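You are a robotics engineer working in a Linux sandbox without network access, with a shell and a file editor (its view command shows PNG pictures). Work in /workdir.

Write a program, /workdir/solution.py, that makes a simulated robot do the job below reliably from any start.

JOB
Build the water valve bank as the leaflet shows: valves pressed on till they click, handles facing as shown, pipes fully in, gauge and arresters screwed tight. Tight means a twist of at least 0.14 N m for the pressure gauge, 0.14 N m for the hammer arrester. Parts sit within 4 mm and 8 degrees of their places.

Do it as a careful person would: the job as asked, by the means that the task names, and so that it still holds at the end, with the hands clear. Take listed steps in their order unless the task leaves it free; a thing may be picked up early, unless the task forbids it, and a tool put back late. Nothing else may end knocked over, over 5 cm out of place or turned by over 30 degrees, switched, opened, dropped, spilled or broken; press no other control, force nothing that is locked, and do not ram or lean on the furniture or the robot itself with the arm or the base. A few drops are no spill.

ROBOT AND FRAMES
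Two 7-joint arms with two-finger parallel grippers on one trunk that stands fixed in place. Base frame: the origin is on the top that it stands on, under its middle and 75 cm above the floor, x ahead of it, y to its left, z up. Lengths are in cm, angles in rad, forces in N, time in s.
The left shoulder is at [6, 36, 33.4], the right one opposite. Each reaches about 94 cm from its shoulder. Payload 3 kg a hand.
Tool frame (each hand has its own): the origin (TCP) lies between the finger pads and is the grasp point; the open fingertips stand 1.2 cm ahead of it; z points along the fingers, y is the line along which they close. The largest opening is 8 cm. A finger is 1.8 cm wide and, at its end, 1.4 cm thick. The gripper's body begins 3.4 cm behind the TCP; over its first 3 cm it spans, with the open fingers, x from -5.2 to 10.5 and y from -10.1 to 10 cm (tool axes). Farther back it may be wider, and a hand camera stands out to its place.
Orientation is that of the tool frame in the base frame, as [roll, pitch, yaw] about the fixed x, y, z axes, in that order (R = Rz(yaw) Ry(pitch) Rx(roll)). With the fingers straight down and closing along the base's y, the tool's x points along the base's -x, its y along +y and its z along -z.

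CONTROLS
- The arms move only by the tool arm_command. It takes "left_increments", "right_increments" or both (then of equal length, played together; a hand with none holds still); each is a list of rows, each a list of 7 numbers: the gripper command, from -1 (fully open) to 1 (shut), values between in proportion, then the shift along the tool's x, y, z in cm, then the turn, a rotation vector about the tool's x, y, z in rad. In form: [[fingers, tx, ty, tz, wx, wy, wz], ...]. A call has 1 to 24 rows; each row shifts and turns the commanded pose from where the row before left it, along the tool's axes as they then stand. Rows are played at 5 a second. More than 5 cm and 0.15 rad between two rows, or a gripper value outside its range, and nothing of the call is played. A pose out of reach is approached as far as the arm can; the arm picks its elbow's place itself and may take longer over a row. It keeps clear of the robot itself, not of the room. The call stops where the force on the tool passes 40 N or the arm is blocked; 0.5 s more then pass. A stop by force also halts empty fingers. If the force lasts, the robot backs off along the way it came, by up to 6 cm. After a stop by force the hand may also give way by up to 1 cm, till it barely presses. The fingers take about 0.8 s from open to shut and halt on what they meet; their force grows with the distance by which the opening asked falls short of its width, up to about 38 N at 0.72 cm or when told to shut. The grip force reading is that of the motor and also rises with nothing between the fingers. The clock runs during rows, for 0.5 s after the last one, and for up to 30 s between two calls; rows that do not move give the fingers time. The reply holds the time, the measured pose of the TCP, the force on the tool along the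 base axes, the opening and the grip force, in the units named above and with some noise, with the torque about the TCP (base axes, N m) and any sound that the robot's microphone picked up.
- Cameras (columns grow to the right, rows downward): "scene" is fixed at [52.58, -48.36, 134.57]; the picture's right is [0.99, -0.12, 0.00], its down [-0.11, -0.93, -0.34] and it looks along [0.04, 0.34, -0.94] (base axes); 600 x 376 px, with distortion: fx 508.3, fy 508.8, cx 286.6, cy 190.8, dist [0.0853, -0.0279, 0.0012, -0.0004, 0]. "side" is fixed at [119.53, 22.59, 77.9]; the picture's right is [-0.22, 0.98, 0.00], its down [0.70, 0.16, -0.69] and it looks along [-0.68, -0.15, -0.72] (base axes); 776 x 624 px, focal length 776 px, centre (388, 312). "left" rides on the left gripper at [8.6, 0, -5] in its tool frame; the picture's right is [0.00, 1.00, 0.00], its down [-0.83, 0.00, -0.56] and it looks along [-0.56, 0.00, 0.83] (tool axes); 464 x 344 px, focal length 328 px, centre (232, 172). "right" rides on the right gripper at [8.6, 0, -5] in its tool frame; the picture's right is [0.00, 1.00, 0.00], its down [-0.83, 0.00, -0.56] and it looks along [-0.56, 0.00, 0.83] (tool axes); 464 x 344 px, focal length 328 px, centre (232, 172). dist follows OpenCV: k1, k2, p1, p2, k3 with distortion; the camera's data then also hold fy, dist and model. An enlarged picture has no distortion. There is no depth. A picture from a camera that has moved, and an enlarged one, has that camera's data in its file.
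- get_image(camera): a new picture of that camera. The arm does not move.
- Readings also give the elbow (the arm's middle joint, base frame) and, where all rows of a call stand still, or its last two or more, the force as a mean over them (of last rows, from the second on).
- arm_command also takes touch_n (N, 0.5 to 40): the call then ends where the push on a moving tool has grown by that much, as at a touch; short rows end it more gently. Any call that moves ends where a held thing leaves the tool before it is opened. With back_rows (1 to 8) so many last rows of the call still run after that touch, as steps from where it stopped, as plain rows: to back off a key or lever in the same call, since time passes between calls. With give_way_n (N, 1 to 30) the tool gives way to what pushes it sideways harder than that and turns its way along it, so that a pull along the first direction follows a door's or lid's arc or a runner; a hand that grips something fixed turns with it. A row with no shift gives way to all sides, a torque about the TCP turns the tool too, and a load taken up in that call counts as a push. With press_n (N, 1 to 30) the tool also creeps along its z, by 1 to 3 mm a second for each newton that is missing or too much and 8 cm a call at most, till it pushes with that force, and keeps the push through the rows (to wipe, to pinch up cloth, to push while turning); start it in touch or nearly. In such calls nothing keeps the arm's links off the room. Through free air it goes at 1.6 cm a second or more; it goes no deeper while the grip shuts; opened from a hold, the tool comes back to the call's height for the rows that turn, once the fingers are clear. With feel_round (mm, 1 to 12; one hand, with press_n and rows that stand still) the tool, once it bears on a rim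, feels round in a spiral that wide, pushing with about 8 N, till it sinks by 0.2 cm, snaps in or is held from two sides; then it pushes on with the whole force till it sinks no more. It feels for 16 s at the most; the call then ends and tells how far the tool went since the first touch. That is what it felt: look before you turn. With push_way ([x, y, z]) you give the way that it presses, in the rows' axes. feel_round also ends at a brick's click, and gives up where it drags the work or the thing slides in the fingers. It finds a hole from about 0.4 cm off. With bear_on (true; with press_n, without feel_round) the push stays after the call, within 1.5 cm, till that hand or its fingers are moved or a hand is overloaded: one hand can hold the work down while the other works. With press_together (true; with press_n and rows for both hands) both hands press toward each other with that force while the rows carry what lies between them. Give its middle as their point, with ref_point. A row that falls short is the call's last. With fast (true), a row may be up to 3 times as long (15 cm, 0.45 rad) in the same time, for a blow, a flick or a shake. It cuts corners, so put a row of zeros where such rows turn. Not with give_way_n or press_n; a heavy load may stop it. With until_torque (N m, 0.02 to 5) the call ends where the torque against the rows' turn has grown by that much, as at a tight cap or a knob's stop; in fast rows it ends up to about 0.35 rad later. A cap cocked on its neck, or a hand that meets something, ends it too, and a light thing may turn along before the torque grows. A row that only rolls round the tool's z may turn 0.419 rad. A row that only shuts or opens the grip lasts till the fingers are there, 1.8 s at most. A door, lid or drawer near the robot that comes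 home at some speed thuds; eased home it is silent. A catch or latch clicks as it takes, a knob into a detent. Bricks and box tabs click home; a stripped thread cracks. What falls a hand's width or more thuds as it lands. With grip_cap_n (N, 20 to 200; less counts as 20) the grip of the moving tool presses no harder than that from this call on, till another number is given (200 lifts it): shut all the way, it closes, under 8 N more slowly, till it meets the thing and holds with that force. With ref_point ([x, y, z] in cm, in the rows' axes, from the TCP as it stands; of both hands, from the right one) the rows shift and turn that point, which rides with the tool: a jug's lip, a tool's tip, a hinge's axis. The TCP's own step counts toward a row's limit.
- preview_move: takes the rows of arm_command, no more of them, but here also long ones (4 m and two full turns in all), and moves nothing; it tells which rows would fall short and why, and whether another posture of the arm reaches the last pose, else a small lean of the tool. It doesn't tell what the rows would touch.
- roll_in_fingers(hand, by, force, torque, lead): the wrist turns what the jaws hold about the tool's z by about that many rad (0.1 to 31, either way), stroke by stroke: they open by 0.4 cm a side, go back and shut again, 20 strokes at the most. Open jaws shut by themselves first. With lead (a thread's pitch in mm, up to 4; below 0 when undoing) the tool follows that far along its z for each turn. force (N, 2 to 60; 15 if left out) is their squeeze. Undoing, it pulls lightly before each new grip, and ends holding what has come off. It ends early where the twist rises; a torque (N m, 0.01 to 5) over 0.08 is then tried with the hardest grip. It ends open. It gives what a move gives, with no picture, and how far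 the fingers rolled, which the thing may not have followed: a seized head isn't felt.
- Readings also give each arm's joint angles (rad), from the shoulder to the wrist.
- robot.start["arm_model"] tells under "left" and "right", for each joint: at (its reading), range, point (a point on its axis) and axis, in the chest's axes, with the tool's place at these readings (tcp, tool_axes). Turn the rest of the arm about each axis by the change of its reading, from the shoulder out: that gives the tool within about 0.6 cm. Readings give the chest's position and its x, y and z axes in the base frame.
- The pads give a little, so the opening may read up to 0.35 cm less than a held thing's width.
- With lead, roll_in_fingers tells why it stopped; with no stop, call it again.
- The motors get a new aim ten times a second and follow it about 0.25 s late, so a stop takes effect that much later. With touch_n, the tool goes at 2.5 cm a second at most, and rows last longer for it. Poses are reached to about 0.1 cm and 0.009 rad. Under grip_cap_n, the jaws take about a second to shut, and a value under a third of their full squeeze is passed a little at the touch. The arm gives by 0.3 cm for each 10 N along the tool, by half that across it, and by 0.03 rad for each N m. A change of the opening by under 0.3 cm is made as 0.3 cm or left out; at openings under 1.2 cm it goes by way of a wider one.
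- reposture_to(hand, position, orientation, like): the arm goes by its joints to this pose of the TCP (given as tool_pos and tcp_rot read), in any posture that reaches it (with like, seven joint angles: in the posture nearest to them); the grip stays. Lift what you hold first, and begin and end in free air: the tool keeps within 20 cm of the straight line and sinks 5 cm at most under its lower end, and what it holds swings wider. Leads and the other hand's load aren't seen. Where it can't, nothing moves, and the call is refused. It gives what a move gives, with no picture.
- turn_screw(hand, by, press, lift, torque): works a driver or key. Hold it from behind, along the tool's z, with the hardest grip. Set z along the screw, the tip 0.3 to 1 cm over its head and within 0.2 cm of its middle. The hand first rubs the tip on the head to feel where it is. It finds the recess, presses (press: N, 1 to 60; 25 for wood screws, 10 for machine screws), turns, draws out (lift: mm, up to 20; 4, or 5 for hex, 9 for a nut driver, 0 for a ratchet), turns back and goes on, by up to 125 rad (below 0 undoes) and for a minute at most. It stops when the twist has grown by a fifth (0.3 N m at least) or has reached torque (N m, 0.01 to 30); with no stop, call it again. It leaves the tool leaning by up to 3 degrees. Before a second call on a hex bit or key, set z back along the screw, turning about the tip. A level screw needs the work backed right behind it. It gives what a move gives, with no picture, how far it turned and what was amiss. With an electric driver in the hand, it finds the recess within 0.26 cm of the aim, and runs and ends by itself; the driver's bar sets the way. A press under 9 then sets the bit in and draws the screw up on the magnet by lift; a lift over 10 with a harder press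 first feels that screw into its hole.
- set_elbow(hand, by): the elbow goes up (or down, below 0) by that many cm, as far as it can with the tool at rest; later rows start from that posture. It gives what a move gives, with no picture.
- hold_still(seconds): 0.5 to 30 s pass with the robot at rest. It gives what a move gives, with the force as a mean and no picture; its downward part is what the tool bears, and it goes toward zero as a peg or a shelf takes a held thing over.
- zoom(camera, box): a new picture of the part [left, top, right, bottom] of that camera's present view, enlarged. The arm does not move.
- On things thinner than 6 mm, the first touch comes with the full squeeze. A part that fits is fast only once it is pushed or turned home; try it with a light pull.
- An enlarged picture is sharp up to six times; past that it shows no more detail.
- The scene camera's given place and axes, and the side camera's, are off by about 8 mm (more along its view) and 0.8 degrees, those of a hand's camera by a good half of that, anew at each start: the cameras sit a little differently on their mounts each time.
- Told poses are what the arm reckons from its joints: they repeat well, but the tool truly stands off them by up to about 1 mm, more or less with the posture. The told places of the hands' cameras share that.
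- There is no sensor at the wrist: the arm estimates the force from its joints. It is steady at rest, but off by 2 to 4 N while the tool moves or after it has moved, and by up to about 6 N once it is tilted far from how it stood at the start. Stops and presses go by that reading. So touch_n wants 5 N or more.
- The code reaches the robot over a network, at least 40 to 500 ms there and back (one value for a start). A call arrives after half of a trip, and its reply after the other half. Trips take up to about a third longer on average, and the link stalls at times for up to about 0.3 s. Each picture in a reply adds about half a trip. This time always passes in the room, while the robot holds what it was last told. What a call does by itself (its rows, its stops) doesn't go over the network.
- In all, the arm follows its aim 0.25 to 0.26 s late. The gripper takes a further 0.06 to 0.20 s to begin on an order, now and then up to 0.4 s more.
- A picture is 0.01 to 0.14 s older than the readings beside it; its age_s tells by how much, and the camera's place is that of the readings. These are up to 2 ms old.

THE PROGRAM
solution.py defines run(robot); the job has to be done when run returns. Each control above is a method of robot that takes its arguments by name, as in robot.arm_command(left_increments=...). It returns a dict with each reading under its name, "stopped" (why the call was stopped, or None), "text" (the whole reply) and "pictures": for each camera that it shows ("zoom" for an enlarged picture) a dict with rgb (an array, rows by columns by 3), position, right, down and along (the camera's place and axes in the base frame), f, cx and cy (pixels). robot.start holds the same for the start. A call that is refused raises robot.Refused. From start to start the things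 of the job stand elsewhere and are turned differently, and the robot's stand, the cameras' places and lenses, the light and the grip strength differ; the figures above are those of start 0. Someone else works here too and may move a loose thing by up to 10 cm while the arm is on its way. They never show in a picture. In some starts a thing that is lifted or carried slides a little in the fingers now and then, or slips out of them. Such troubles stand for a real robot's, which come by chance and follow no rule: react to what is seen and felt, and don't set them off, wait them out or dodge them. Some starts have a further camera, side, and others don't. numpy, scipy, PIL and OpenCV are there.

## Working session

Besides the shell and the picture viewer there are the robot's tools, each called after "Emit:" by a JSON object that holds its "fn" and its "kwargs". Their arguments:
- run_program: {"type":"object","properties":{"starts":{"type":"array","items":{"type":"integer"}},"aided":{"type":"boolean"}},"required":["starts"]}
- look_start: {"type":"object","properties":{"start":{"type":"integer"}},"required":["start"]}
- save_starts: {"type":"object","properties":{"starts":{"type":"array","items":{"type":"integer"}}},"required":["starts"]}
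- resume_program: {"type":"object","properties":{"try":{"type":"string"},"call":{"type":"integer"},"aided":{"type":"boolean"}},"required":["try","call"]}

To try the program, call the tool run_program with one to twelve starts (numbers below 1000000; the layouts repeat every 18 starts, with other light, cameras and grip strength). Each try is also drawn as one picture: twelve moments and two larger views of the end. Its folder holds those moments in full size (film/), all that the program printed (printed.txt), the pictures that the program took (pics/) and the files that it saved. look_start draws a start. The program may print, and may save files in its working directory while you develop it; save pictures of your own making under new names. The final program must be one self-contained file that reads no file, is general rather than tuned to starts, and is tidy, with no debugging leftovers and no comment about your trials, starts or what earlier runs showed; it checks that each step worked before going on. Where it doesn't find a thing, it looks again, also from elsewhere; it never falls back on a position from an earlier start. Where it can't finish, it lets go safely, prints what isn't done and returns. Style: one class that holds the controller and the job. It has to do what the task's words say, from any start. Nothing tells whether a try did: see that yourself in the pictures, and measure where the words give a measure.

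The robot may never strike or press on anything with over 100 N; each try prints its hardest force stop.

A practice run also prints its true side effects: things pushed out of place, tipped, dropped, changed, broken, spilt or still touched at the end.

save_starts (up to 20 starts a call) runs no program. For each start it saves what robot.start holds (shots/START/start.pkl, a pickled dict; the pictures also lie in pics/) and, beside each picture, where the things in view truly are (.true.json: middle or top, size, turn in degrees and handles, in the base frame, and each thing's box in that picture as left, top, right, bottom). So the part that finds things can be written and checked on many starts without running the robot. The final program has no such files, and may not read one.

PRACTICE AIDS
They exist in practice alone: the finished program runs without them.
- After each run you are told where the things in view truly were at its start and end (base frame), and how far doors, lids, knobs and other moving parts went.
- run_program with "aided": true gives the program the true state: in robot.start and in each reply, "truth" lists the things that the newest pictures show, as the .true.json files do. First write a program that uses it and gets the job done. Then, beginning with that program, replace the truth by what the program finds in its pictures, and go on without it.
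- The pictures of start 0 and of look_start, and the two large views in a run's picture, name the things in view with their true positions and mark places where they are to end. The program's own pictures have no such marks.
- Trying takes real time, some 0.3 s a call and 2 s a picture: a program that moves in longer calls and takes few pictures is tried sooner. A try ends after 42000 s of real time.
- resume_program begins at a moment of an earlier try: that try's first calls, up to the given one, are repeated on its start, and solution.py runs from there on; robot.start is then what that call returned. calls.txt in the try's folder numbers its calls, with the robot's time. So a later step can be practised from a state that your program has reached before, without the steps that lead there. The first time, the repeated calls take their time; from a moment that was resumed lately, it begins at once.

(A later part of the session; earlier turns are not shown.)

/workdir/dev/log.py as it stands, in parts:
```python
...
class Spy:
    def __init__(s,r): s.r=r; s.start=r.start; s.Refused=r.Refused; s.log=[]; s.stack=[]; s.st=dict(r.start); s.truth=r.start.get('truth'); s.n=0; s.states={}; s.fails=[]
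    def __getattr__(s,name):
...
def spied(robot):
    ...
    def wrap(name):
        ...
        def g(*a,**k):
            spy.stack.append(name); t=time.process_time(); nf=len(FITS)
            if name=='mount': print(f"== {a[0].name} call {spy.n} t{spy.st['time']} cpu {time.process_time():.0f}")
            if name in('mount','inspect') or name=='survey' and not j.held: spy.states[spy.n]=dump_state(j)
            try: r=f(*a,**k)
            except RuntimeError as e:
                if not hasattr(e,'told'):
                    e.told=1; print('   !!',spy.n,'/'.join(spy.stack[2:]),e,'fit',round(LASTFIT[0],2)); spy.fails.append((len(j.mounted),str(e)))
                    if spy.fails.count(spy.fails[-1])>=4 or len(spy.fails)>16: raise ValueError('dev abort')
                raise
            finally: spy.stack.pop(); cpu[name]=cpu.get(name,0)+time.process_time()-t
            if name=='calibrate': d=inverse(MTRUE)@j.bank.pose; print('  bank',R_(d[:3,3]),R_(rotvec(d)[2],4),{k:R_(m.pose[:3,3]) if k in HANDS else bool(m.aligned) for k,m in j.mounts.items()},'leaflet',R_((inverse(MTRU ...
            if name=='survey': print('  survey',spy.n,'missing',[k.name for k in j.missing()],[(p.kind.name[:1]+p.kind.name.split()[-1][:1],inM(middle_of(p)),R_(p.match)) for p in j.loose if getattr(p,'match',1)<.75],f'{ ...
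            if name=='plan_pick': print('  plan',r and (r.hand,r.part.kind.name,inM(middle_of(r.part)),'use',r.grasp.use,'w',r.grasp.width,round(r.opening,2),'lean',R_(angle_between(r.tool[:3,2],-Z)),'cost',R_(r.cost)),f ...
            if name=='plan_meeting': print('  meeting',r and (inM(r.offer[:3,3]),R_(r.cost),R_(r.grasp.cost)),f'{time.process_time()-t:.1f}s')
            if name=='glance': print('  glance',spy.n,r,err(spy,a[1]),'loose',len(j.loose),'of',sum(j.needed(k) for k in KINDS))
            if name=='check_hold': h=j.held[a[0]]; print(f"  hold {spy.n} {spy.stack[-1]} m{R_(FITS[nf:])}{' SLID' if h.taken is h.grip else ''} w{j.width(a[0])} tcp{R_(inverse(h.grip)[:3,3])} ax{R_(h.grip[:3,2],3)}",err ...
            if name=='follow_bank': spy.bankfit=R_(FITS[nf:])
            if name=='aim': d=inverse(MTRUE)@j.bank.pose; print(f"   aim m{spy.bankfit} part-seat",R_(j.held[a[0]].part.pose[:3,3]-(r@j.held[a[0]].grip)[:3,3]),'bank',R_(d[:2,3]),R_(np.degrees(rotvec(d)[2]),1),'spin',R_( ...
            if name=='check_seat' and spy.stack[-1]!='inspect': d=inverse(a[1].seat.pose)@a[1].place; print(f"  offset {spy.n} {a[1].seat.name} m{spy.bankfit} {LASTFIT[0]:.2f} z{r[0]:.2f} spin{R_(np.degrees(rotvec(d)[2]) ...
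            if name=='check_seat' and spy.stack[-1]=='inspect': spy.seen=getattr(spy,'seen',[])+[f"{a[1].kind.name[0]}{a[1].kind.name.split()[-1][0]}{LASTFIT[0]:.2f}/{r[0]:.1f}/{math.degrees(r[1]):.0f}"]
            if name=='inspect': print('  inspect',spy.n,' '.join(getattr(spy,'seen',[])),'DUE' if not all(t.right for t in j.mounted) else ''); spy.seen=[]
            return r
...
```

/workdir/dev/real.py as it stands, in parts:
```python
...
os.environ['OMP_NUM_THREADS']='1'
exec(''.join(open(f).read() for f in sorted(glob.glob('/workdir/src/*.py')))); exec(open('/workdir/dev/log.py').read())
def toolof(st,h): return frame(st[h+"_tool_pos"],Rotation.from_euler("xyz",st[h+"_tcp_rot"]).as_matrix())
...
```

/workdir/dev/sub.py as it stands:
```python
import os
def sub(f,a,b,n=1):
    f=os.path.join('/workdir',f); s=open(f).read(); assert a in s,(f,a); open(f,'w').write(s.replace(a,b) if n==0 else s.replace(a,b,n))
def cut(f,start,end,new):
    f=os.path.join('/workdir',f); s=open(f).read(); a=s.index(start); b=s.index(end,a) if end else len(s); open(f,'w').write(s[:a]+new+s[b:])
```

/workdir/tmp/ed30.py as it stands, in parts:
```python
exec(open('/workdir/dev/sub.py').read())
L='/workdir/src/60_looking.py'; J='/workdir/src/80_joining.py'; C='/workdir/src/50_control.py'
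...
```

Emit:
{"fn": "run_program", "kwargs": {"starts": [216,218,220,222,224,225,227,228,230,231,232,233], "aided": true}}

```text
start 216: the program ran to its end; ended at 989 s after 399 calls; force stops 0; side effects: none; picture: runs/028_start216/film.png
truly, at the start (base frame, cm): blue pipe middle [73.0, 15.4, 5.9], turned 45.0 degrees; blue pipe middle [80.0, 22.5, 5.9], turned 45.0 degrees; blue pipe middle [72.7, 22.8, 5.9], turned 45.0 degrees; blue pipe middle [76.5, 19.0, 5.9], turned 45.0 degrees; red pipe middle [69.2, 19.2, 5.9], turned 45.0 degrees; red pipe middle [76.2, 26.3, 5.9], turned 45.0 degrees; red pipe middle [81.5, 27.7, 5.9], turned 45.0 degrees; blue valve middle [33.3, -30.2, 1.8], turned -113.0 degrees; blue valve middle [41.6, 15.5, 2.0], turned 54.0 degrees; blue valve middle [26.9, -13.3, 2.0], turned 42.0 degrees; blue valve middle [28.6, -21.4, 2.0], turned 125.0 degrees; red valve middle [21.1, -18.7, 2.0], turned 29.0 degrees; red valve middle [32.1, 4.3, 2.0], turned 132.0 degrees; red valve middle [25.3, -3.1, 2.0], turned 88.0 degrees; pressure gauge middle [71.3, 37.4, 3.3], turned -130.0 degrees; hammer arrester middle [64.5, 23.5, 5.8], turned 45.0 degrees
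truly, at the end (base frame, cm): blue pipe middle [73.0, 15.4, 5.9], turned 45.0 degrees; blue pipe middle [80.1, 22.5, 5.9], turned 45.0 degrees; blue pipe middle [72.7, 22.8, 5.9], turned 45.0 degrees; blue pipe middle [76.5, 19.0, 5.9], turned 45.0 degrees; red pipe middle [69.2, 19.2, 5.9], turned 45.0 degrees; red pipe middle [76.3, 26.3, 5.9], turned 45.0 degrees; red pipe middle [81.5, 27.7, 5.9], turned 45.0 degrees; blue valve middle [33.4, -30.2, 1.8], turned -114.0 degrees; blue valve middle [41.6, 15.5, 2.0], turned 54.0 degrees; blue valve middle [26.9, -13.3, 2.0], turned 42.0 degrees; blue valve middle [28.6, -21.4, 2.0], turned 125.0 degrees; red valve middle [42.9, 2.5, 9.5], turned -134.0 degrees; red valve middle [46.8, 6.4, 9.5], turned -135.0 degrees; red valve middle [39.0, -1.4, 9.5], turned 44.0 degrees; pressure gauge middle [51.7, 12.3, 8.9], turned -55.0 degrees; hammer arrester middle [63.9, 11.5, 11.4], turned 90.0 degrees
troubles 1 ['227 fetch/pick/travel no free way for the left arm fit 0.05']
TypeError: unsupported operand type(s) for +: 'function' and 'list'
cpu 230 {'survey': 57, 'plan_pick': 87}

start 218: the program ran to its end; ended at 979 s after 336 calls; force stops 0; side effects: none; picture: runs/028_start218/film.png
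truly, at the start (base frame, cm): blue pipe middle [73.0, 15.4, 5.9], turned 45.0 degrees; blue pipe middle [80.0, 22.5, 5.9], turned 45.0 degrees; blue pipe middle [72.7, 22.8, 5.9], turned 45.0 degrees; blue pipe middle [76.5, 19.0, 5.9], turned 45.0 degrees; red pipe middle [69.1, 19.3, 5.9], turned 45.0 degrees; red pipe middle [76.2, 26.3, 5.9], turned 45.0 degrees; red pipe middle [81.4, 27.8, 5.9], turned 45.0 degrees; blue valve middle [17.0, -10.3, 2.0], turned 59.0 degrees; blue valve middle [60.6, -3.4, 1.7], turned 1.0 degrees; blue valve middle [29.6, -21.5, 2.0], turned -143.0 degrees; blue valve middle [23.5, -25.6, 1.7], turned -118.0 degrees; red valve middle [20.4, -19.2, 2.0], turned 94.0 degrees; red valve middle [45.5, -18.5, 1.4], turned -39.0 degrees; red valve middle [23.5, -1.2, 2.0], turned -50.0 degrees; pressure gauge middle [75.2, 33.7, 3.3], turned -164.0 degrees; hammer arrester middle [64.5, 23.5, 5.8], turned 45.0 degrees
truly, at the end (base frame, cm): blue pipe middle [73.0, 15.4, 5.9], turned 45.0 degrees; blue pipe middle [80.1, 22.5, 5.9], turned 45.0 degrees; blue pipe middle [72.7, 22.8, 5.9], turned 45.0 degrees; blue pipe middle [76.5, 19.0, 5.9], turned 45.0 degrees; red pipe middle [69.2, 19.3, 5.9], turned 45.0 degrees; red pipe middle [76.2, 26.3, 5.9], turned 45.0 degrees; red pipe middle [81.5, 27.8, 5.9], turned 45.0 degrees; blue valve middle [17.1, -10.3, 2.0], turned 59.0 degrees; blue valve middle [60.7, -3.4, 1.7], turned 1.0 degrees; blue valve middle [29.7, -21.5, 2.0], turned -143.0 degrees; blue valve middle [23.5, -25.7, 1.7], turned -118.0 degrees; red valve middle [43.0, 2.7, 9.5], turned 43.0 degrees; red valve middle [39.1, -1.1, 9.5], turned 44.0 degrees; red valve middle [47.0, 6.6, 9.5], turned 42.0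 degrees; pressure gauge middle [52.0, 12.5, 8.9], turned 149.0 degrees; hammer arrester middle [64.1, 11.5, 11.4], turned 59.0 degrees
troubles 0 []
TypeError: unsupported operand type(s) for +: 'function' and 'list'
cpu 127 {}

start 220: the program ran to its end; ended at 788 s after 334 calls; force stops 0; side effects: none; picture: runs/028_start220/film.png
truly, at the start (base frame, cm): blue pipe middle [73.0, 15.4, 5.9], turned 45.0 degrees; blue pipe middle [80.0, 22.5, 5.9], turned 45.0 degrees; blue pipe middle [72.7, 22.8, 5.9], turned 45.0 degrees; blue pipe middle [76.5, 19.0, 5.9], turned 45.0 degrees; red pipe middle [69.1, 19.3, 5.9], turned 45.0 degrees; red pipe middle [76.2, 26.3, 5.9], turned 45.0 degrees; red pipe middle [81.4, 27.8, 5.9], turned 45.0 degrees; blue valve middle [30.1, -28.0, 2.2], turned 48.0 degrees; blue valve middle [34.0, 10.2, 2.0], turned -174.0 degrees; blue valve middle [13.5, -15.4, 1.7], turned -173.0 degrees; blue valve middle [20.9, -10.9, 2.0], turned 16.0 degrees; red valve middle [28.6, -17.5, 2.0], turned -106.0 degrees; red valve middle [27.1, 4.9, 2.0], turned -90.0 degrees; red valve middle [26.8, -7.1, 3.9], turned 39.0 degrees; pressure gauge middle [72.3, 37.6, 3.3], turned -55.0 degrees; hammer arrester middle [64.5, 23.5, 5.8], turned 45.0 degrees
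truly, at the end (base frame, cm): blue pipe middle [73.0, 15.4, 5.9], turned 45.0 degrees; blue pipe middle [80.1, 22.5, 5.9], turned 45.0 degrees; blue pipe middle [72.7, 22.8, 5.9], turned 45.0 degrees; blue pipe middle [76.5, 19.0, 5.9], turned 45.0 degrees; red pipe middle [69.2, 19.2, 5.9], turned 45.0 degrees; red pipe middle [76.2, 26.3, 5.9], turned 45.0 degrees; red pipe middle [81.5, 27.7, 5.9], turned 45.0 degrees; blue valve middle [30.1, -28.1, 2.2], turned 48.0 degrees; blue valve middle [34.0, 10.2, 2.0], turned -174.0 degrees; blue valve middle [13.5, -15.5, 1.7], turned -174.0 degrees; blue valve middle [20.9, -10.9, 2.0], turned 16.0 degrees; red valve middle [46.8, 6.4, 9.5], turned -134.0 degrees; red valve middle [42.9, 2.4, 9.5], turned 42.0 degrees; red valve middle [39.0, -1.5, 9.5], turned 45.0 degrees; pressure gauge middle [51.7, 12.3, 8.9], turned 18.0 degrees; hammer arrester middle [57.4, 18.0, 11.4], turned 120.0 degrees
troubles 1 ['85 peer/travel the left arm cannot reach there fit 0.33']
TypeError: unsupported operand type(s) for +: 'function' and 'list'
cpu 156 {'survey': 78}

start 222: the program ran to its end; ended at 1352 s after 459 calls; force stops 0; side effects: none; picture: runs/028_start222/film.png
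truly, at the start (base frame, cm): blue pipe middle [73.0, 15.4, 5.9], turned 45.0 degrees; blue pipe middle [80.0, 22.5, 5.9], turned 45.0 degrees; blue pipe middle [72.7, 22.8, 5.9], turned 45.0 degrees; blue pipe middle [76.5, 19.0, 5.9], turned 45.0 degrees; red pipe middle [69.2, 19.2, 5.9], turned 45.0 degrees; red pipe middle [76.2, 26.3, 5.9], turned 45.0 degrees; red pipe middle [81.5, 27.7, 5.9], turned 45.0 degrees; blue valve middle [31.6, -16.9, 2.0], turned -60.0 degrees; blue valve middle [34.7, -10.2, 3.9], turned 30.0 degrees; blue valve middle [17.3, -17.4, 1.8], turned -144.0 degrees; blue valve middle [26.8, -22.8, 2.0], turned 53.0 degrees; red valve middle [22.4, -9.3, 2.0], turned 40.0 degrees; red valve middle [31.4, 3.4, 2.0], turned 163.0 degrees; red valve middle [27.9, -3.6, 2.0], turned 54.0 degrees; pressure gauge middle [67.9, 36.6, 3.3], turned 174.0 degrees; hammer arrester middle [64.5, 23.5, 5.8], turned 45.0 degrees
truly, at the end (base frame, cm): blue pipe middle [73.0, 15.5, 5.9], turned 45.0 degrees; blue pipe middle [80.1, 22.5, 5.9], turned 45.0 degrees; blue pipe middle [72.7, 22.8, 5.9], turned 45.0 degrees; blue pipe middle [76.5, 19.0, 5.9], turned 45.0 degrees; red pipe middle [69.2, 19.3, 5.9], turned 45.0 degrees; red pipe middle [76.3, 26.3, 5.9], turned 45.0 degrees; red pipe middle [81.5, 27.8, 5.9], turned 45.0 degrees; blue valve middle [31.6, -16.9, 2.0], turned -60.0 degrees; blue valve middle [34.7, -10.1, 3.9], turned 30.0 degrees; blue valve middle [17.4, -17.4, 1.8], turned -144.0 degrees; blue valve middle [26.9, -22.7, 2.0], turned 52.0 degrees; red valve middle [42.8, 2.9, 9.5], turned 42.0 degrees; red valve middle [46.7, 6.8, 9.5], turned -135.0 degrees; red valve middle [38.9, -0.9, 9.5], turned 43.0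 degrees; pressure gauge middle [51.8, 12.7, 8.9], turned 158.0 degrees; hammer arrester middle [63.9, 11.7, 11.4], turned 89.0 degrees
troubles 2 ['85 peer/travel the left arm cannot reach there fit 0.15', '322 fetch/pick the left hand did not arrive (stopped in row 3 (left hand): the arm was blocked; the comm']
TypeError: unsupported operand type(s) for +: 'function' and 'list'
cpu 336 {'survey': 74, 'plan_pick': 164, 'pick': 44}

start 224: the program ran to its end; ended at 877 s after 360 calls; force stops 0; side effects: none; picture: runs/028_start224/film.png
truly, at the start (base frame, cm): blue pipe middle [73.0, 15.4, 5.9], turned 45.0 degrees; blue pipe middle [80.0, 22.5, 5.9], turned 45.0 degrees; blue pipe middle [72.7, 22.8, 5.9], turned 45.0 degrees; blue pipe middle [76.5, 19.0, 5.9], turned 45.0 degrees; red pipe middle [69.1, 19.3, 5.9], turned 45.0 degrees; red pipe middle [76.2, 26.3, 5.9], turned 45.0 degrees; red pipe middle [81.4, 27.8, 5.9], turned 45.0 degrees; blue valve middle [28.2, -26.6, 2.1], turned 51.0 degrees; blue valve middle [33.5, 6.8, 2.0], turned 86.0 degrees; blue valve middle [18.1, -2.8, 2.1], turned 97.0 degrees; blue valve middle [34.5, -15.2, 2.0], turned -148.0 degrees; red valve middle [20.8, -18.8, 2.0], turned 172.0 degrees; red valve middle [42.0, -17.2, 2.0], turned 125.0 degrees; red valve middle [26.8, -7.1, 3.9], turned 39.0 degrees; pressure gauge middle [67.3, 40.9, 3.3], turned -67.0 degrees; hammer arrester middle [64.5, 23.5, 5.8], turned 45.0 degrees
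truly, at the end (base frame, cm): blue pipe middle [73.0, 15.4, 5.9], turned 45.0 degrees; blue pipe middle [80.1, 22.5, 5.9], turned 45.0 degrees; blue pipe middle [72.7, 22.8, 5.9], turned 45.0 degrees; blue pipe middle [76.5, 19.0, 5.9], turned 45.0 degrees; red pipe middle [69.2, 19.3, 5.9], turned 45.0 degrees; red pipe middle [76.2, 26.3, 5.9], turned 45.0 degrees; red pipe middle [81.5, 27.7, 5.9], turned 45.0 degrees; blue valve middle [28.2, -26.6, 2.1], turned 50.0 degrees; blue valve middle [33.5, 6.8, 2.0], turned 86.0 degrees; blue valve middle [18.0, -2.7, 2.0], turned 93.0 degrees; blue valve middle [34.5, -15.2, 2.0], turned -148.0 degrees; red valve middle [46.9, 6.4, 9.5], turned -133.0 degrees; red valve middle [43.0, 2.5, 9.5], turned -134.0 degrees; red valve middle [39.1, -1.4, 9.5], turned 45.0 degrees; pressure gauge middle [51.8, 12.4, 8.9], turned 7.0 degrees; hammer arrester middle [63.9, 11.5, 11.4], turned 89.0 degrees
troubles 1 ['211 fetch/pick/check_hold the red valve is not in the left hand as it should be fit 0.1']
TypeError: unsupported operand type(s) for +: 'function' and 'list'
cpu 138 {'survey': 54}

start 225: the program ran to its end; ended at 859 s after 337 calls; force stops 0; side effects: none; picture: runs/028_start225/film.png
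truly, at the start (base frame, cm): blue pipe middle [73.0, 15.4, 5.9], turned 45.0 degrees; blue pipe middle [80.0, 22.5, 5.9], turned 45.0 degrees; blue pipe middle [72.7, 22.8, 5.9], turned 45.0 degrees; blue pipe middle [76.5, 19.0, 5.9], turned 45.0 degrees; red pipe middle [69.1, 19.3, 5.9], turned 45.0 degrees; red pipe middle [76.2, 26.3, 5.9], turned 45.0 degrees; red pipe middle [81.4, 27.8, 5.9], turned 45.0 degrees; blue valve middle [38.1, -26.8, 1.6], turned -56.0 degrees; blue valve middle [31.3, 2.8, 2.0], turned 149.0 degrees; blue valve middle [29.7, -30.3, 1.9], turned -104.0 degrees; blue valve middle [20.1, -13.2, 2.0], turned 116.0 degrees; red valve middle [27.8, -16.9, 2.0], turned -116.0 degrees; red valve middle [34.8, 8.9, 2.0], turned 58.0 degrees; red valve middle [23.9, -0.6, 2.0], turned 127.0 degrees; pressure gauge middle [79.2, 38.1, 2.4], turned 86.0 degrees; hammer arrester middle [64.5, 23.5, 5.8], turned 45.0 degrees
truly, at the end (base frame, cm): blue pipe middle [73.0, 15.5, 5.9], turned 45.0 degrees; blue pipe middle [80.1, 22.5, 5.9], turned 45.0 degrees; blue pipe middle [72.7, 22.8, 5.9], turned 45.0 degrees; blue pipe middle [76.5, 19.0, 5.9], turned 45.0 degrees; red pipe middle [69.2, 19.3, 5.9], turned 45.0 degrees; red pipe middle [76.2, 26.3, 5.9], turned 45.0 degrees; red pipe middle [81.5, 27.8, 5.9], turned 45.0 degrees; blue valve middle [38.2, -26.9, 1.6], turned -56.0 degrees; blue valve middle [31.3, 2.9, 2.0], turned 149.0 degrees; blue valve middle [29.8, -30.5, 1.8], turned -93.0 degrees; blue valve middle [20.1, -13.2, 2.0], turned 116.0 degrees; red valve middle [46.7, 6.4, 9.5], turned 44.0 degrees; red valve middle [42.8, 2.5, 9.5], turned 44.0 degrees; red valve middle [38.9, -1.4, 9.5], turned -135.0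 degrees; pressure gauge middle [51.6, 12.4, 8.9], turned 72.0 degrees; hammer arrester middle [63.7, 11.6, 11.4], turned 60.0 degrees
troubles 0 []
TypeError: unsupported operand type(s) for +: 'function' and 'list'
cpu 129 {}

start 227: the program ran to its end; ended at 867 s after 348 calls; force stops 0; side effects: none; picture: runs/028_start227/film.png
truly, at the start (base frame, cm): blue pipe middle [73.0, 15.4, 5.9], turned 45.0 degrees; blue pipe middle [80.0, 22.5, 5.9], turned 45.0 degrees; blue pipe middle [72.7, 22.8, 5.9], turned 45.0 degrees; blue pipe middle [76.5, 19.0, 5.9], turned 45.0 degrees; red pipe middle [69.1, 19.3, 5.9], turned 45.0 degrees; red pipe middle [76.2, 26.3, 5.9], turned 45.0 degrees; red pipe middle [81.4, 27.8, 5.9], turned 45.0 degrees; blue valve middle [26.4, -16.6, 2.0], turned -106.0 degrees; blue valve middle [30.8, -4.9, 2.0], turned 121.0 degrees; blue valve middle [22.3, -7.5, 2.0], turned -10.0 degrees; blue valve middle [38.0, -22.0, 2.0], turned 133.0 degrees; red valve middle [17.7, -16.5, 2.0], turned -2.0 degrees; red valve middle [42.2, -18.0, 2.0], turned 159.0 degrees; red valve middle [24.9, -1.8, 2.0], turned -129.0 degrees; pressure gauge middle [73.7, 36.6, 3.3], turned -140.0 degrees; hammer arrester middle [64.5, 23.5, 5.8], turned 45.0 degrees
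truly, at the end (base frame, cm): blue pipe middle [73.0, 15.4, 5.9], turned 45.0 degrees; blue pipe middle [80.1, 22.5, 5.9], turned 45.0 degrees; blue pipe middle [72.7, 22.8, 5.9], turned 45.0 degrees; blue pipe middle [76.5, 19.0, 5.9], turned 45.0 degrees; red pipe middle [69.2, 19.3, 5.9], turned 45.0 degrees; red pipe middle [76.2, 26.3, 5.9], turned 45.0 degrees; red pipe middle [81.5, 27.7, 5.9], turned 45.0 degrees; blue valve middle [26.4, -16.6, 2.0], turned -106.0 degrees; blue valve middle [30.8, -4.9, 2.0], turned 121.0 degrees; blue valve middle [22.3, -7.5, 2.0], turned -10.0 degrees; blue valve middle [37.8, -22.2, 2.0], turned 132.0 degrees; red valve middle [42.9, 2.5, 9.5], turned 45.0 degrees; red valve middle [39.0, -1.4, 9.5], turned 43.0 degrees; red valve middle [46.8, 6.4, 9.5], turned 45.0 degrees; pressure gauge middle [51.7, 12.4, 8.9], turned -125.0 degrees; hammer arrester middle [63.9, 11.5, 11.4], turned 60.0 degrees
troubles 0 []
TypeError: unsupported operand type(s) for +: 'function' and 'list'
cpu 142 {}

start 228: the program ran to its end; ended at 951 s after 360 calls; force stops 2, the hardest at 40 N; side effects: none; picture: runs/028_start228/film.png
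truly, at the start (base frame, cm): blue pipe middle [73.0, 15.4, 5.9], turned 45.0 degrees; blue pipe middle [80.0, 22.5, 5.9], turned 45.0 degrees; blue pipe middle [72.7, 22.8, 5.9], turned 45.0 degrees; blue pipe middle [76.5, 19.0, 5.9], turned 45.0 degrees; red pipe middle [69.1, 19.3, 5.9], turned 45.0 degrees; red pipe middle [76.2, 26.3, 5.9], turned 45.0 degrees; red pipe middle [81.4, 27.8, 5.9], turned 45.0 degrees; blue valve middle [26.7, -15.2, 2.2], turned 39.0 degrees; blue valve middle [32.7, 5.9, 2.0], turned -78.0 degrees; blue valve middle [17.4, -8.1, 2.0], turned -25.0 degrees; blue valve middle [34.7, -25.1, 2.0], turned -75.0 degrees; red valve middle [21.3, -20.5, 2.0], turned -75.0 degrees; red valve middle [42.3, -18.2, 2.0], turned -83.0 degrees; red valve middle [19.0, 1.0, 1.9], turned 130.0 degrees; pressure gauge middle [79.4, 37.0, 2.4], turned 73.0 degrees; hammer arrester middle [64.5, 23.5, 5.8], turned 45.0 degrees
truly, at the end (base frame, cm): blue pipe middle [73.0, 15.5, 5.9], turned 45.0 degrees; blue pipe middle [80.1, 22.5, 5.9], turned 45.0 degrees; blue pipe middle [72.7, 22.8, 5.9], turned 45.0 degrees; blue pipe middle [76.5, 19.0, 5.9], turned 45.0 degrees; red pipe middle [69.2, 19.3, 5.9], turned 45.0 degrees; red pipe middle [76.3, 26.4, 5.9], turned 45.0 degrees; red pipe middle [81.5, 27.8, 5.9], turned 45.0 degrees; blue valve middle [26.8, -15.1, 2.2], turned 38.0 degrees; blue valve middle [32.7, 5.9, 2.0], turned -78.0 degrees; blue valve middle [17.4, -8.1, 2.0], turned -25.0 degrees; blue valve middle [34.8, -25.0, 2.0], turned -75.0 degrees; red valve middle [42.9, 2.5, 9.5], turned 46.0 degrees; red valve middle [39.0, -1.4, 9.5], turned 43.0 degrees; red valve middle [46.7, 6.4, 9.5], turned 43.0 degrees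; pressure gauge middle [51.7, 12.3, 8.9], turned 149.0 degrees; hammer arrester middle [63.8, 11.5, 11.4], turned 90.0 degrees
troubles 0 []
TypeError: unsupported operand type(s) for +: 'function' and 'list'
cpu 143 {}

start 230: the program ran to its end; ended at 891 s after 329 calls; force stops 0; side effects: none; picture: runs/028_start230/film.png
truly, at the start (base frame, cm): blue pipe middle [73.0, 15.4, 5.9], turned 45.0 degrees; blue pipe middle [80.0, 22.5, 5.9], turned 45.0 degrees; blue pipe middle [72.7, 22.8, 5.9], turned 45.0 degrees; blue pipe middle [76.5, 19.0, 5.9], turned 45.0 degrees; red pipe middle [69.2, 19.2, 5.9], turned 45.0 degrees; red pipe middle [76.2, 26.3, 5.9], turned 45.0 degrees; red pipe middle [81.5, 27.7, 5.9], turned 45.0 degrees; blue valve middle [25.4, -9.2, 2.1], turned 60.0 degrees; blue valve middle [36.3, 7.3, 2.0], turned 25.0 degrees; blue valve middle [35.3, -12.2, 2.2], turned 125.0 degrees; blue valve middle [17.2, -18.5, 1.4], turned -128.0 degrees; red valve middle [31.8, -23.6, 3.9], turned -128.0 degrees; red valve middle [46.4, -17.9, 1.4], turned -33.0 degrees; red valve middle [22.9, -3.4, 2.0], turned -74.0 degrees; pressure gauge middle [67.0, 37.0, 3.3], turned 154.0 degrees; hammer arrester middle [64.5, 23.5, 5.8], turned 45.0 degrees
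truly, at the end (base frame, cm): blue pipe middle [73.0, 15.4, 5.9], turned 45.0 degrees; blue pipe middle [80.1, 22.5, 5.9], turned 45.0 degrees; blue pipe middle [72.7, 22.8, 5.9], turned 45.0 degrees; blue pipe middle [76.6, 18.9, 5.9], turned 45.0 degrees; red pipe middle [69.2, 19.2, 5.9], turned 45.0 degrees; red pipe middle [76.3, 26.3, 5.9], turned 45.0 degrees; red pipe middle [81.5, 27.7, 5.9], turned 45.0 degrees; blue valve middle [25.4, -9.2, 2.1], turned 61.0 degrees; blue valve middle [36.3, 7.3, 2.0], turned 25.0 degrees; blue valve middle [35.4, -12.2, 2.1], turned 124.0 degrees; blue valve middle [17.2, -18.5, 1.4], turned -128.0 degrees; red valve middle [39.1, -1.5, 9.5], turned 45.0 degrees; red valve middle [46.8, 6.4, 9.5], turned -135.0 degrees; red valve middle [42.9, 2.5, 9.5], turned -134.0 degrees; pressure gauge middle [51.7, 12.3, 8.9], turned -131.0 degrees; hammer arrester middle [63.8, 11.5, 11.4], turned 60.0 degrees
troubles 0 []
TypeError: unsupported operand type(s) for +: 'function' and 'list'
cpu 130 {'survey': 44}

start 231: the program ran to its end; ended at 952 s after 378 calls; force stops 0; side effects: none; picture: runs/028_start231/film.png
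truly, at the start (base frame, cm): blue pipe middle [73.0, 15.4, 5.9], turned 45.0 degrees; blue pipe middle [80.0, 22.5, 5.9], turned 45.0 degrees; blue pipe middle [72.7, 22.8, 5.9], turned 45.0 degrees; blue pipe middle [76.5, 19.0, 5.9], turned 45.0 degrees; red pipe middle [69.2, 19.2, 5.9], turned 45.0 degrees; red pipe middle [76.2, 26.3, 5.9], turned 45.0 degrees; red pipe middle [81.5, 27.7, 5.9], turned 45.0 degrees; blue valve middle [31.6, -16.3, 2.0], turned -163.0 degrees; blue valve middle [34.7, -10.2, 3.9], turned 30.0 degrees; blue valve middle [16.8, -12.9, 2.0], turned 170.0 degrees; blue valve middle [32.3, -29.0, 2.0], turned -24.0 degrees; red valve middle [23.5, -7.0, 2.0], turned -54.0 degrees; red valve middle [27.9, 4.3, 2.0], turned 132.0 degrees; red valve middle [20.4, 0.3, 1.8], turned 71.0 degrees; pressure gauge middle [67.2, 39.6, 3.3], turned -131.0 degrees; hammer arrester middle [64.5, 23.5, 5.8], turned 45.0 degrees
truly, at the end (base frame, cm): blue pipe middle [73.0, 15.4, 5.9], turned 45.0 degrees; blue pipe middle [80.1, 22.5, 5.9], turned 45.0 degrees; blue pipe middle [72.7, 22.8, 5.9], turned 45.0 degrees; blue pipe middle [76.5, 18.9, 5.9], turned 45.0 degrees; red pipe middle [69.2, 19.2, 5.9], turned 45.0 degrees; red pipe middle [76.3, 26.3, 5.9], turned 45.0 degrees; red pipe middle [81.5, 27.7, 5.9], turned 45.0 degrees; blue valve middle [31.6, -16.3, 2.0], turned -163.0 degrees; blue valve middle [34.7, -10.2, 3.9], turned 30.0 degrees; blue valve middle [16.8, -12.9, 2.0], turned 170.0 degrees; blue valve middle [32.4, -29.1, 2.0], turned -26.0 degrees; red valve middle [42.7, 2.4, 9.7], turned 25.0 degrees; red valve middle [39.1, -1.3, 9.5], turned -133.0 degrees; red valve middle [46.9, 6.4, 9.5], turned -132.0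 degrees; pressure gauge middle [51.8, 12.3, 8.9], turned -56.0 degrees; hammer arrester middle [64.0, 11.5, 11.4], turned 89.0 degrees
troubles 1 ['85 peer/travel the left arm cannot reach there fit 0.25']
TypeError: unsupported operand type(s) for +: 'function' and 'list'
cpu 177 {'survey': 96}

start 232: the program ran to its end; ended at 1065 s after 400 calls; force stops 0; side effects: none; picture: runs/028_start232/film.png
truly, at the start (base frame, cm): blue pipe middle [73.0, 15.4, 5.9], turned 45.0 degrees; blue pipe middle [80.0, 22.5, 5.9], turned 45.0 degrees; blue pipe middle [72.7, 22.8, 5.9], turned 45.0 degrees; blue pipe middle [76.5, 19.0, 5.9], turned 45.0 degrees; red pipe middle [69.1, 19.3, 5.9], turned 45.0 degrees; red pipe middle [76.2, 26.3, 5.9], turned 45.0 degrees; red pipe middle [81.4, 27.8, 5.9], turned 45.0 degrees; blue valve middle [32.1, -28.3, 2.0], turned -77.0 degrees; blue valve middle [34.7, -10.2, 3.9], turned 30.0 degrees; blue valve middle [19.6, -14.2, 2.0], turned -168.0 degrees; blue valve middle [30.3, -18.6, 2.0], turned -171.0 degrees; red valve middle [18.7, -5.2, 2.0], turned -51.0 degrees; red valve middle [36.5, 9.5, 2.0], turned -66.0 degrees; red valve middle [26.6, -2.1, 2.0], turned 97.0 degrees; pressure gauge middle [73.7, 42.1, 2.4], turned -97.0 degrees; hammer arrester middle [64.5, 23.5, 5.8], turned 45.0 degrees
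truly, at the end (base frame, cm): blue pipe middle [73.0, 15.5, 5.9], turned 45.0 degrees; blue pipe middle [80.1, 22.5, 5.9], turned 45.0 degrees; blue pipe middle [72.7, 22.8, 5.9], turned 45.0 degrees; blue pipe middle [76.5, 19.0, 5.9], turned 45.0 degrees; red pipe middle [69.2, 19.3, 5.9], turned 45.0 degrees; red pipe middle [76.2, 26.3, 5.9], turned 45.0 degrees; red pipe middle [81.5, 27.8, 5.9], turned 45.0 degrees; blue valve middle [32.1, -28.3, 2.0], turned -77.0 degrees; blue valve middle [34.7, -10.1, 3.9], turned 30.0 degrees; blue valve middle [19.6, -14.2, 2.0], turned -168.0 degrees; blue valve middle [30.3, -18.6, 2.0], turned -171.0 degrees; red valve middle [39.0, -1.4, 9.5], turned 44.0 degrees; red valve middle [46.8, 6.4, 9.5], turned 44.0 degrees; red valve middle [43.0, 2.5, 9.5], turned -134.0 degrees; pressure gauge middle [51.7, 12.4, 8.9], turned -53.0 degrees; hammer arrester middle [63.9, 11.5, 11.4], turned 90.0 degrees
troubles 1 ['85 peer/travel the left arm cannot reach there fit 0.18']
TypeError: unsupported operand type(s) for +: 'function' and 'list'
cpu 237 {'survey': 141}

start 233: the program ran to its end; ended at 924 s after 393 calls; force stops 0; side effects: none; picture: runs/028_start233/film.png
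truly, at the start (base frame, cm): blue pipe middle [73.0, 15.4, 5.9], turned 45.0 degrees; blue pipe middle [80.0, 22.5, 5.9], turned 45.0 degrees; blue pipe middle [72.7, 22.8, 5.9], turned 45.0 degrees; blue pipe middle [76.5, 19.0, 5.9], turned 45.0 degrees; red pipe middle [69.2, 19.2, 5.9], turned 45.0 degrees; red pipe middle [76.2, 26.3, 5.9], turned 45.0 degrees; red pipe middle [81.5, 27.7, 5.9], turned 45.0 degrees; blue valve middle [38.7, -25.1, 1.7], turned 3.0 degrees; blue valve middle [29.3, 0.2, 2.0], turned 45.0 degrees; blue valve middle [18.4, -5.1, 2.0], turned 31.0 degrees; blue valve middle [30.0, -8.1, 2.0], turned -125.0 degrees; red valve middle [23.0, -16.7, 2.2], turned -76.0 degrees; red valve middle [40.0, 15.0, 2.0], turned -60.0 degrees; red valve middle [29.6, 10.7, 1.6], turned 95.0 degrees; pressure gauge middle [87.6, 29.8, 2.4], turned -41.0 degrees; hammer arrester middle [64.5, 23.5, 5.8], turned 45.0 degrees
truly, at the end (base frame, cm): blue pipe middle [73.0, 15.4, 5.9], turned 45.0 degrees; blue pipe middle [80.1, 22.5, 5.9], turned 45.0 degrees; blue pipe middle [72.7, 22.8, 5.9], turned 45.0 degrees; blue pipe middle [76.5, 18.9, 5.9], turned 45.0 degrees; red pipe middle [69.2, 19.2, 5.9], turned 45.0 degrees; red pipe middle [76.2, 26.3, 5.9], turned 45.0 degrees; red pipe middle [81.5, 27.7, 5.9], turned 45.0 degrees; blue valve middle [38.8, -25.2, 1.7], turned 3.0 degrees; blue valve middle [29.3, 0.2, 2.0], turned 45.0 degrees; blue valve middle [18.4, -5.1, 2.0], turned 31.0 degrees; blue valve middle [30.1, -8.1, 2.0], turned -125.0 degrees; red valve middle [46.7, 6.4, 9.5], turned -134.0 degrees; red valve middle [42.8, 2.5, 9.5], turned -131.0 degrees; red valve middle [39.0, -1.5, 9.5], turned -134.0 degrees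; pressure gauge middle [51.6, 12.4, 8.9], turned -86.0 degrees; hammer arrester middle [63.7, 11.6, 11.4], turned 90.0 degrees
troubles 1 ['316 fetch/pick/check_hold the red valve is not in the left hand as it should be fit 0.03']
TypeError: unsupported operand type(s) for +: 'function' and 'list'
cpu 167 {'survey': 54}
```

```bash
cd /workdir && tail -12 runs/028_start231/trace.txt | cut -c1-200 && python3 - <<'EOF'
exec(open('/workdir/dev/sub.py').read())
sub('dev/log.py',"s.states={}; s.fails=[]","s.states={}; s.fails=[]; s.seen=[]")
sub('dev/log.py',"getattr(spy,'seen',[])","spy.seen",0)
EOF
cat tmp/q3.py; python3 tmp/q3.py 028_start231
```

```text
    self.inspect()
    ~~~~~~~~~~~~^^
  File "solution.py", line 1965, in g
    try: r=f(*a,**k)
           ~^^^^^^^^
  File "solution.py", line 1492, in inspect
    height, spin = self.check_seat(clear, thing)
                   ~~~~~~~~~~~~~~~^^^^^^^^^^^^^^
  File "solution.py", line 1981, in g
    if name=='check_seat' and spy.stack[-1]=='inspect': spy.seen=getattr(spy,'seen',[])+[f"{a[1].kind.name[0]}{a[1].kind.name.split()[-1][0]}{LASTFIT[0]:.2f}/{r[0]:.1f}/{math.degrees(r[1]):.0f}"]
                                                                 ~~~~~~~~~~~~~~~~~~~~~~^~~~~~~~~~~~~~~~~~~~~~~~~~~~~~~~~~~~~~~~~~~~~~~~~~~~~~~~~~~~~~~~~~~~~~~~~~~~~~~~~~~~~~~~~~~~~~~~~~~~~~~~~~~~
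TypeError: unsupported operand type(s) for +: 'function' and 'list'
exec(open('/workdir/dev/real.py').read())
for run in sorted(os.path.basename(p) for a in sys.argv[1:] for p in glob.glob(f'/workdir/runs/{a}*')):
    L,_=logof(run); last={}
    for e in L:
        for t in e['truth'] or []:
            if 'valve' in t['name'] and abs(t['centre'][2]-9.7)<.45:
                p=apply(inverse(MTRUE),t['centre']); key=str(int(round((p[0]+13.55)/5.52))+1)+('R' if p[1]>0 else 'B'); y=(t['yaw']-45+90)%180-90
                if key not in last or abs(y-last[key][-1][1])>1 or abs(t['centre'][2]-last[key][-1][2])>.05: last.setdefault(key,[]).append((e['n'],int(y),t['centre'][2]))
    print(run,last); _LOGS.clear()
028_start231 {'1R': [(273, 2, 9.5)], '2R': [(317, -2, 9.5), (367, -20, 9.7)], '3R': [(364, 2, 9.5)]}
```

```bash
cd /workdir && for r in runs/028_*; do echo "$r: $(grep -E '!!|leant|would meet' $r/trace.txt | cut -c1-170 | tr '\n' ';')"; done; grep -h "survey" runs/028_*/trace.txt | cut -c1-200
```

```text
runs/028_start216:    !! 227 fetch/pick/travel no free way for the left arm fit 0.05;    . 229 t673 withdraw arm_ l {} p[24.53, -22.84, 21.86] F[2.4, -0.3, -1.0] Tz0.02 w5.8  ['left hand out of reach, approached as far as the arm can: row 1 (row 1: the ar;
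runs/028_start218: 
runs/028_start220:    !! 85 peer/travel the left arm cannot reach there fit 0.33;
runs/028_start222:    !! 85 peer/travel the left arm cannot reach there fit 0.15;    . 321 t970 pick arm_ l {'touch_n': 10} p[31.13, 3.47, 5.05] F[1.0, -0.6, 2.2] Tz-0.06 w7.59  ['the left forearm leant on something, up to 8 N'];    . 322 t971 pick arm_ l {'touch_n': 10} p[31.23, 3.47, 4.74] F[1.0, 0.2, -0.1] Tz-0.17 w7.59  ['the left forearm leant on something, up to 20 N', 'stopped in row 3 (le;   !! 322 fetch/pick the left hand did not arrive (stopped in row 3 (left hand): the arm was blocked; the commanded pose is now the measured one) fit 0.03;
runs/028_start224:    !! 211 fetch/pick/check_hold the red valve is not in the left hand as it should be fit 0.1;
runs/028_start225: 
runs/028_start227: 
runs/028_start228: 
runs/028_start230: 
runs/028_start231:    !! 85 peer/travel the left arm cannot reach there fit 0.25;
runs/028_start232:    !! 85 peer/travel the left arm cannot reach there fit 0.18;
runs/028_start233:    !! 316 fetch/pick/check_hold the red valve is not in the left hand as it should be fit 0.03;
  survey 66 missing [] [] 45s
  survey 253 missing [] [] 12s
  survey 66 missing [] [] 38s
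  survey 87 missing [] [('bv', [-41.2, 11.4, 2.1], 0.73)] 78s
  survey 87 missing [] [('rp', [37.2, -5.3, 5.9], 0.72), ('bv', [-22.6, 1.6, 3.9], 0.72)] 58s
  survey 348 missing ['blue valve'] [('bv', [-22.5, 1.6, 3.9], 0.69)] 16s
  survey 66 missing [] [('rv', [-26.0, 9.3, 3.9], 0.72)] 44s
  survey 243 missing [] [] 9s
  survey 66 missing [] [] 39s
  survey 60 missing [] [('gg', [38.2, 6.3, 3.3], 0.74)] 32s
  survey 66 missing [] [] 39s
  survey 66 missing [] [('rv', [-34.2, -7.5, 3.9], 0.75)] 44s
  survey 111 missing ['blue valve'] [('bv', [-36.9, 11.1, 2.3], 0.66), ('bv', [-37.9, -10.3, 2.3], 0.61)] 96s
  survey 111 missing ['gauge', 'blue valve'] [('gg', [42.0, 10.2, 2.4], 0.68), ('bv', [-22.6, 1.6, 3.9], 0.69)] 141s
  survey 66 missing [] [] 39s
  survey 342 missing [] [] 14s
```

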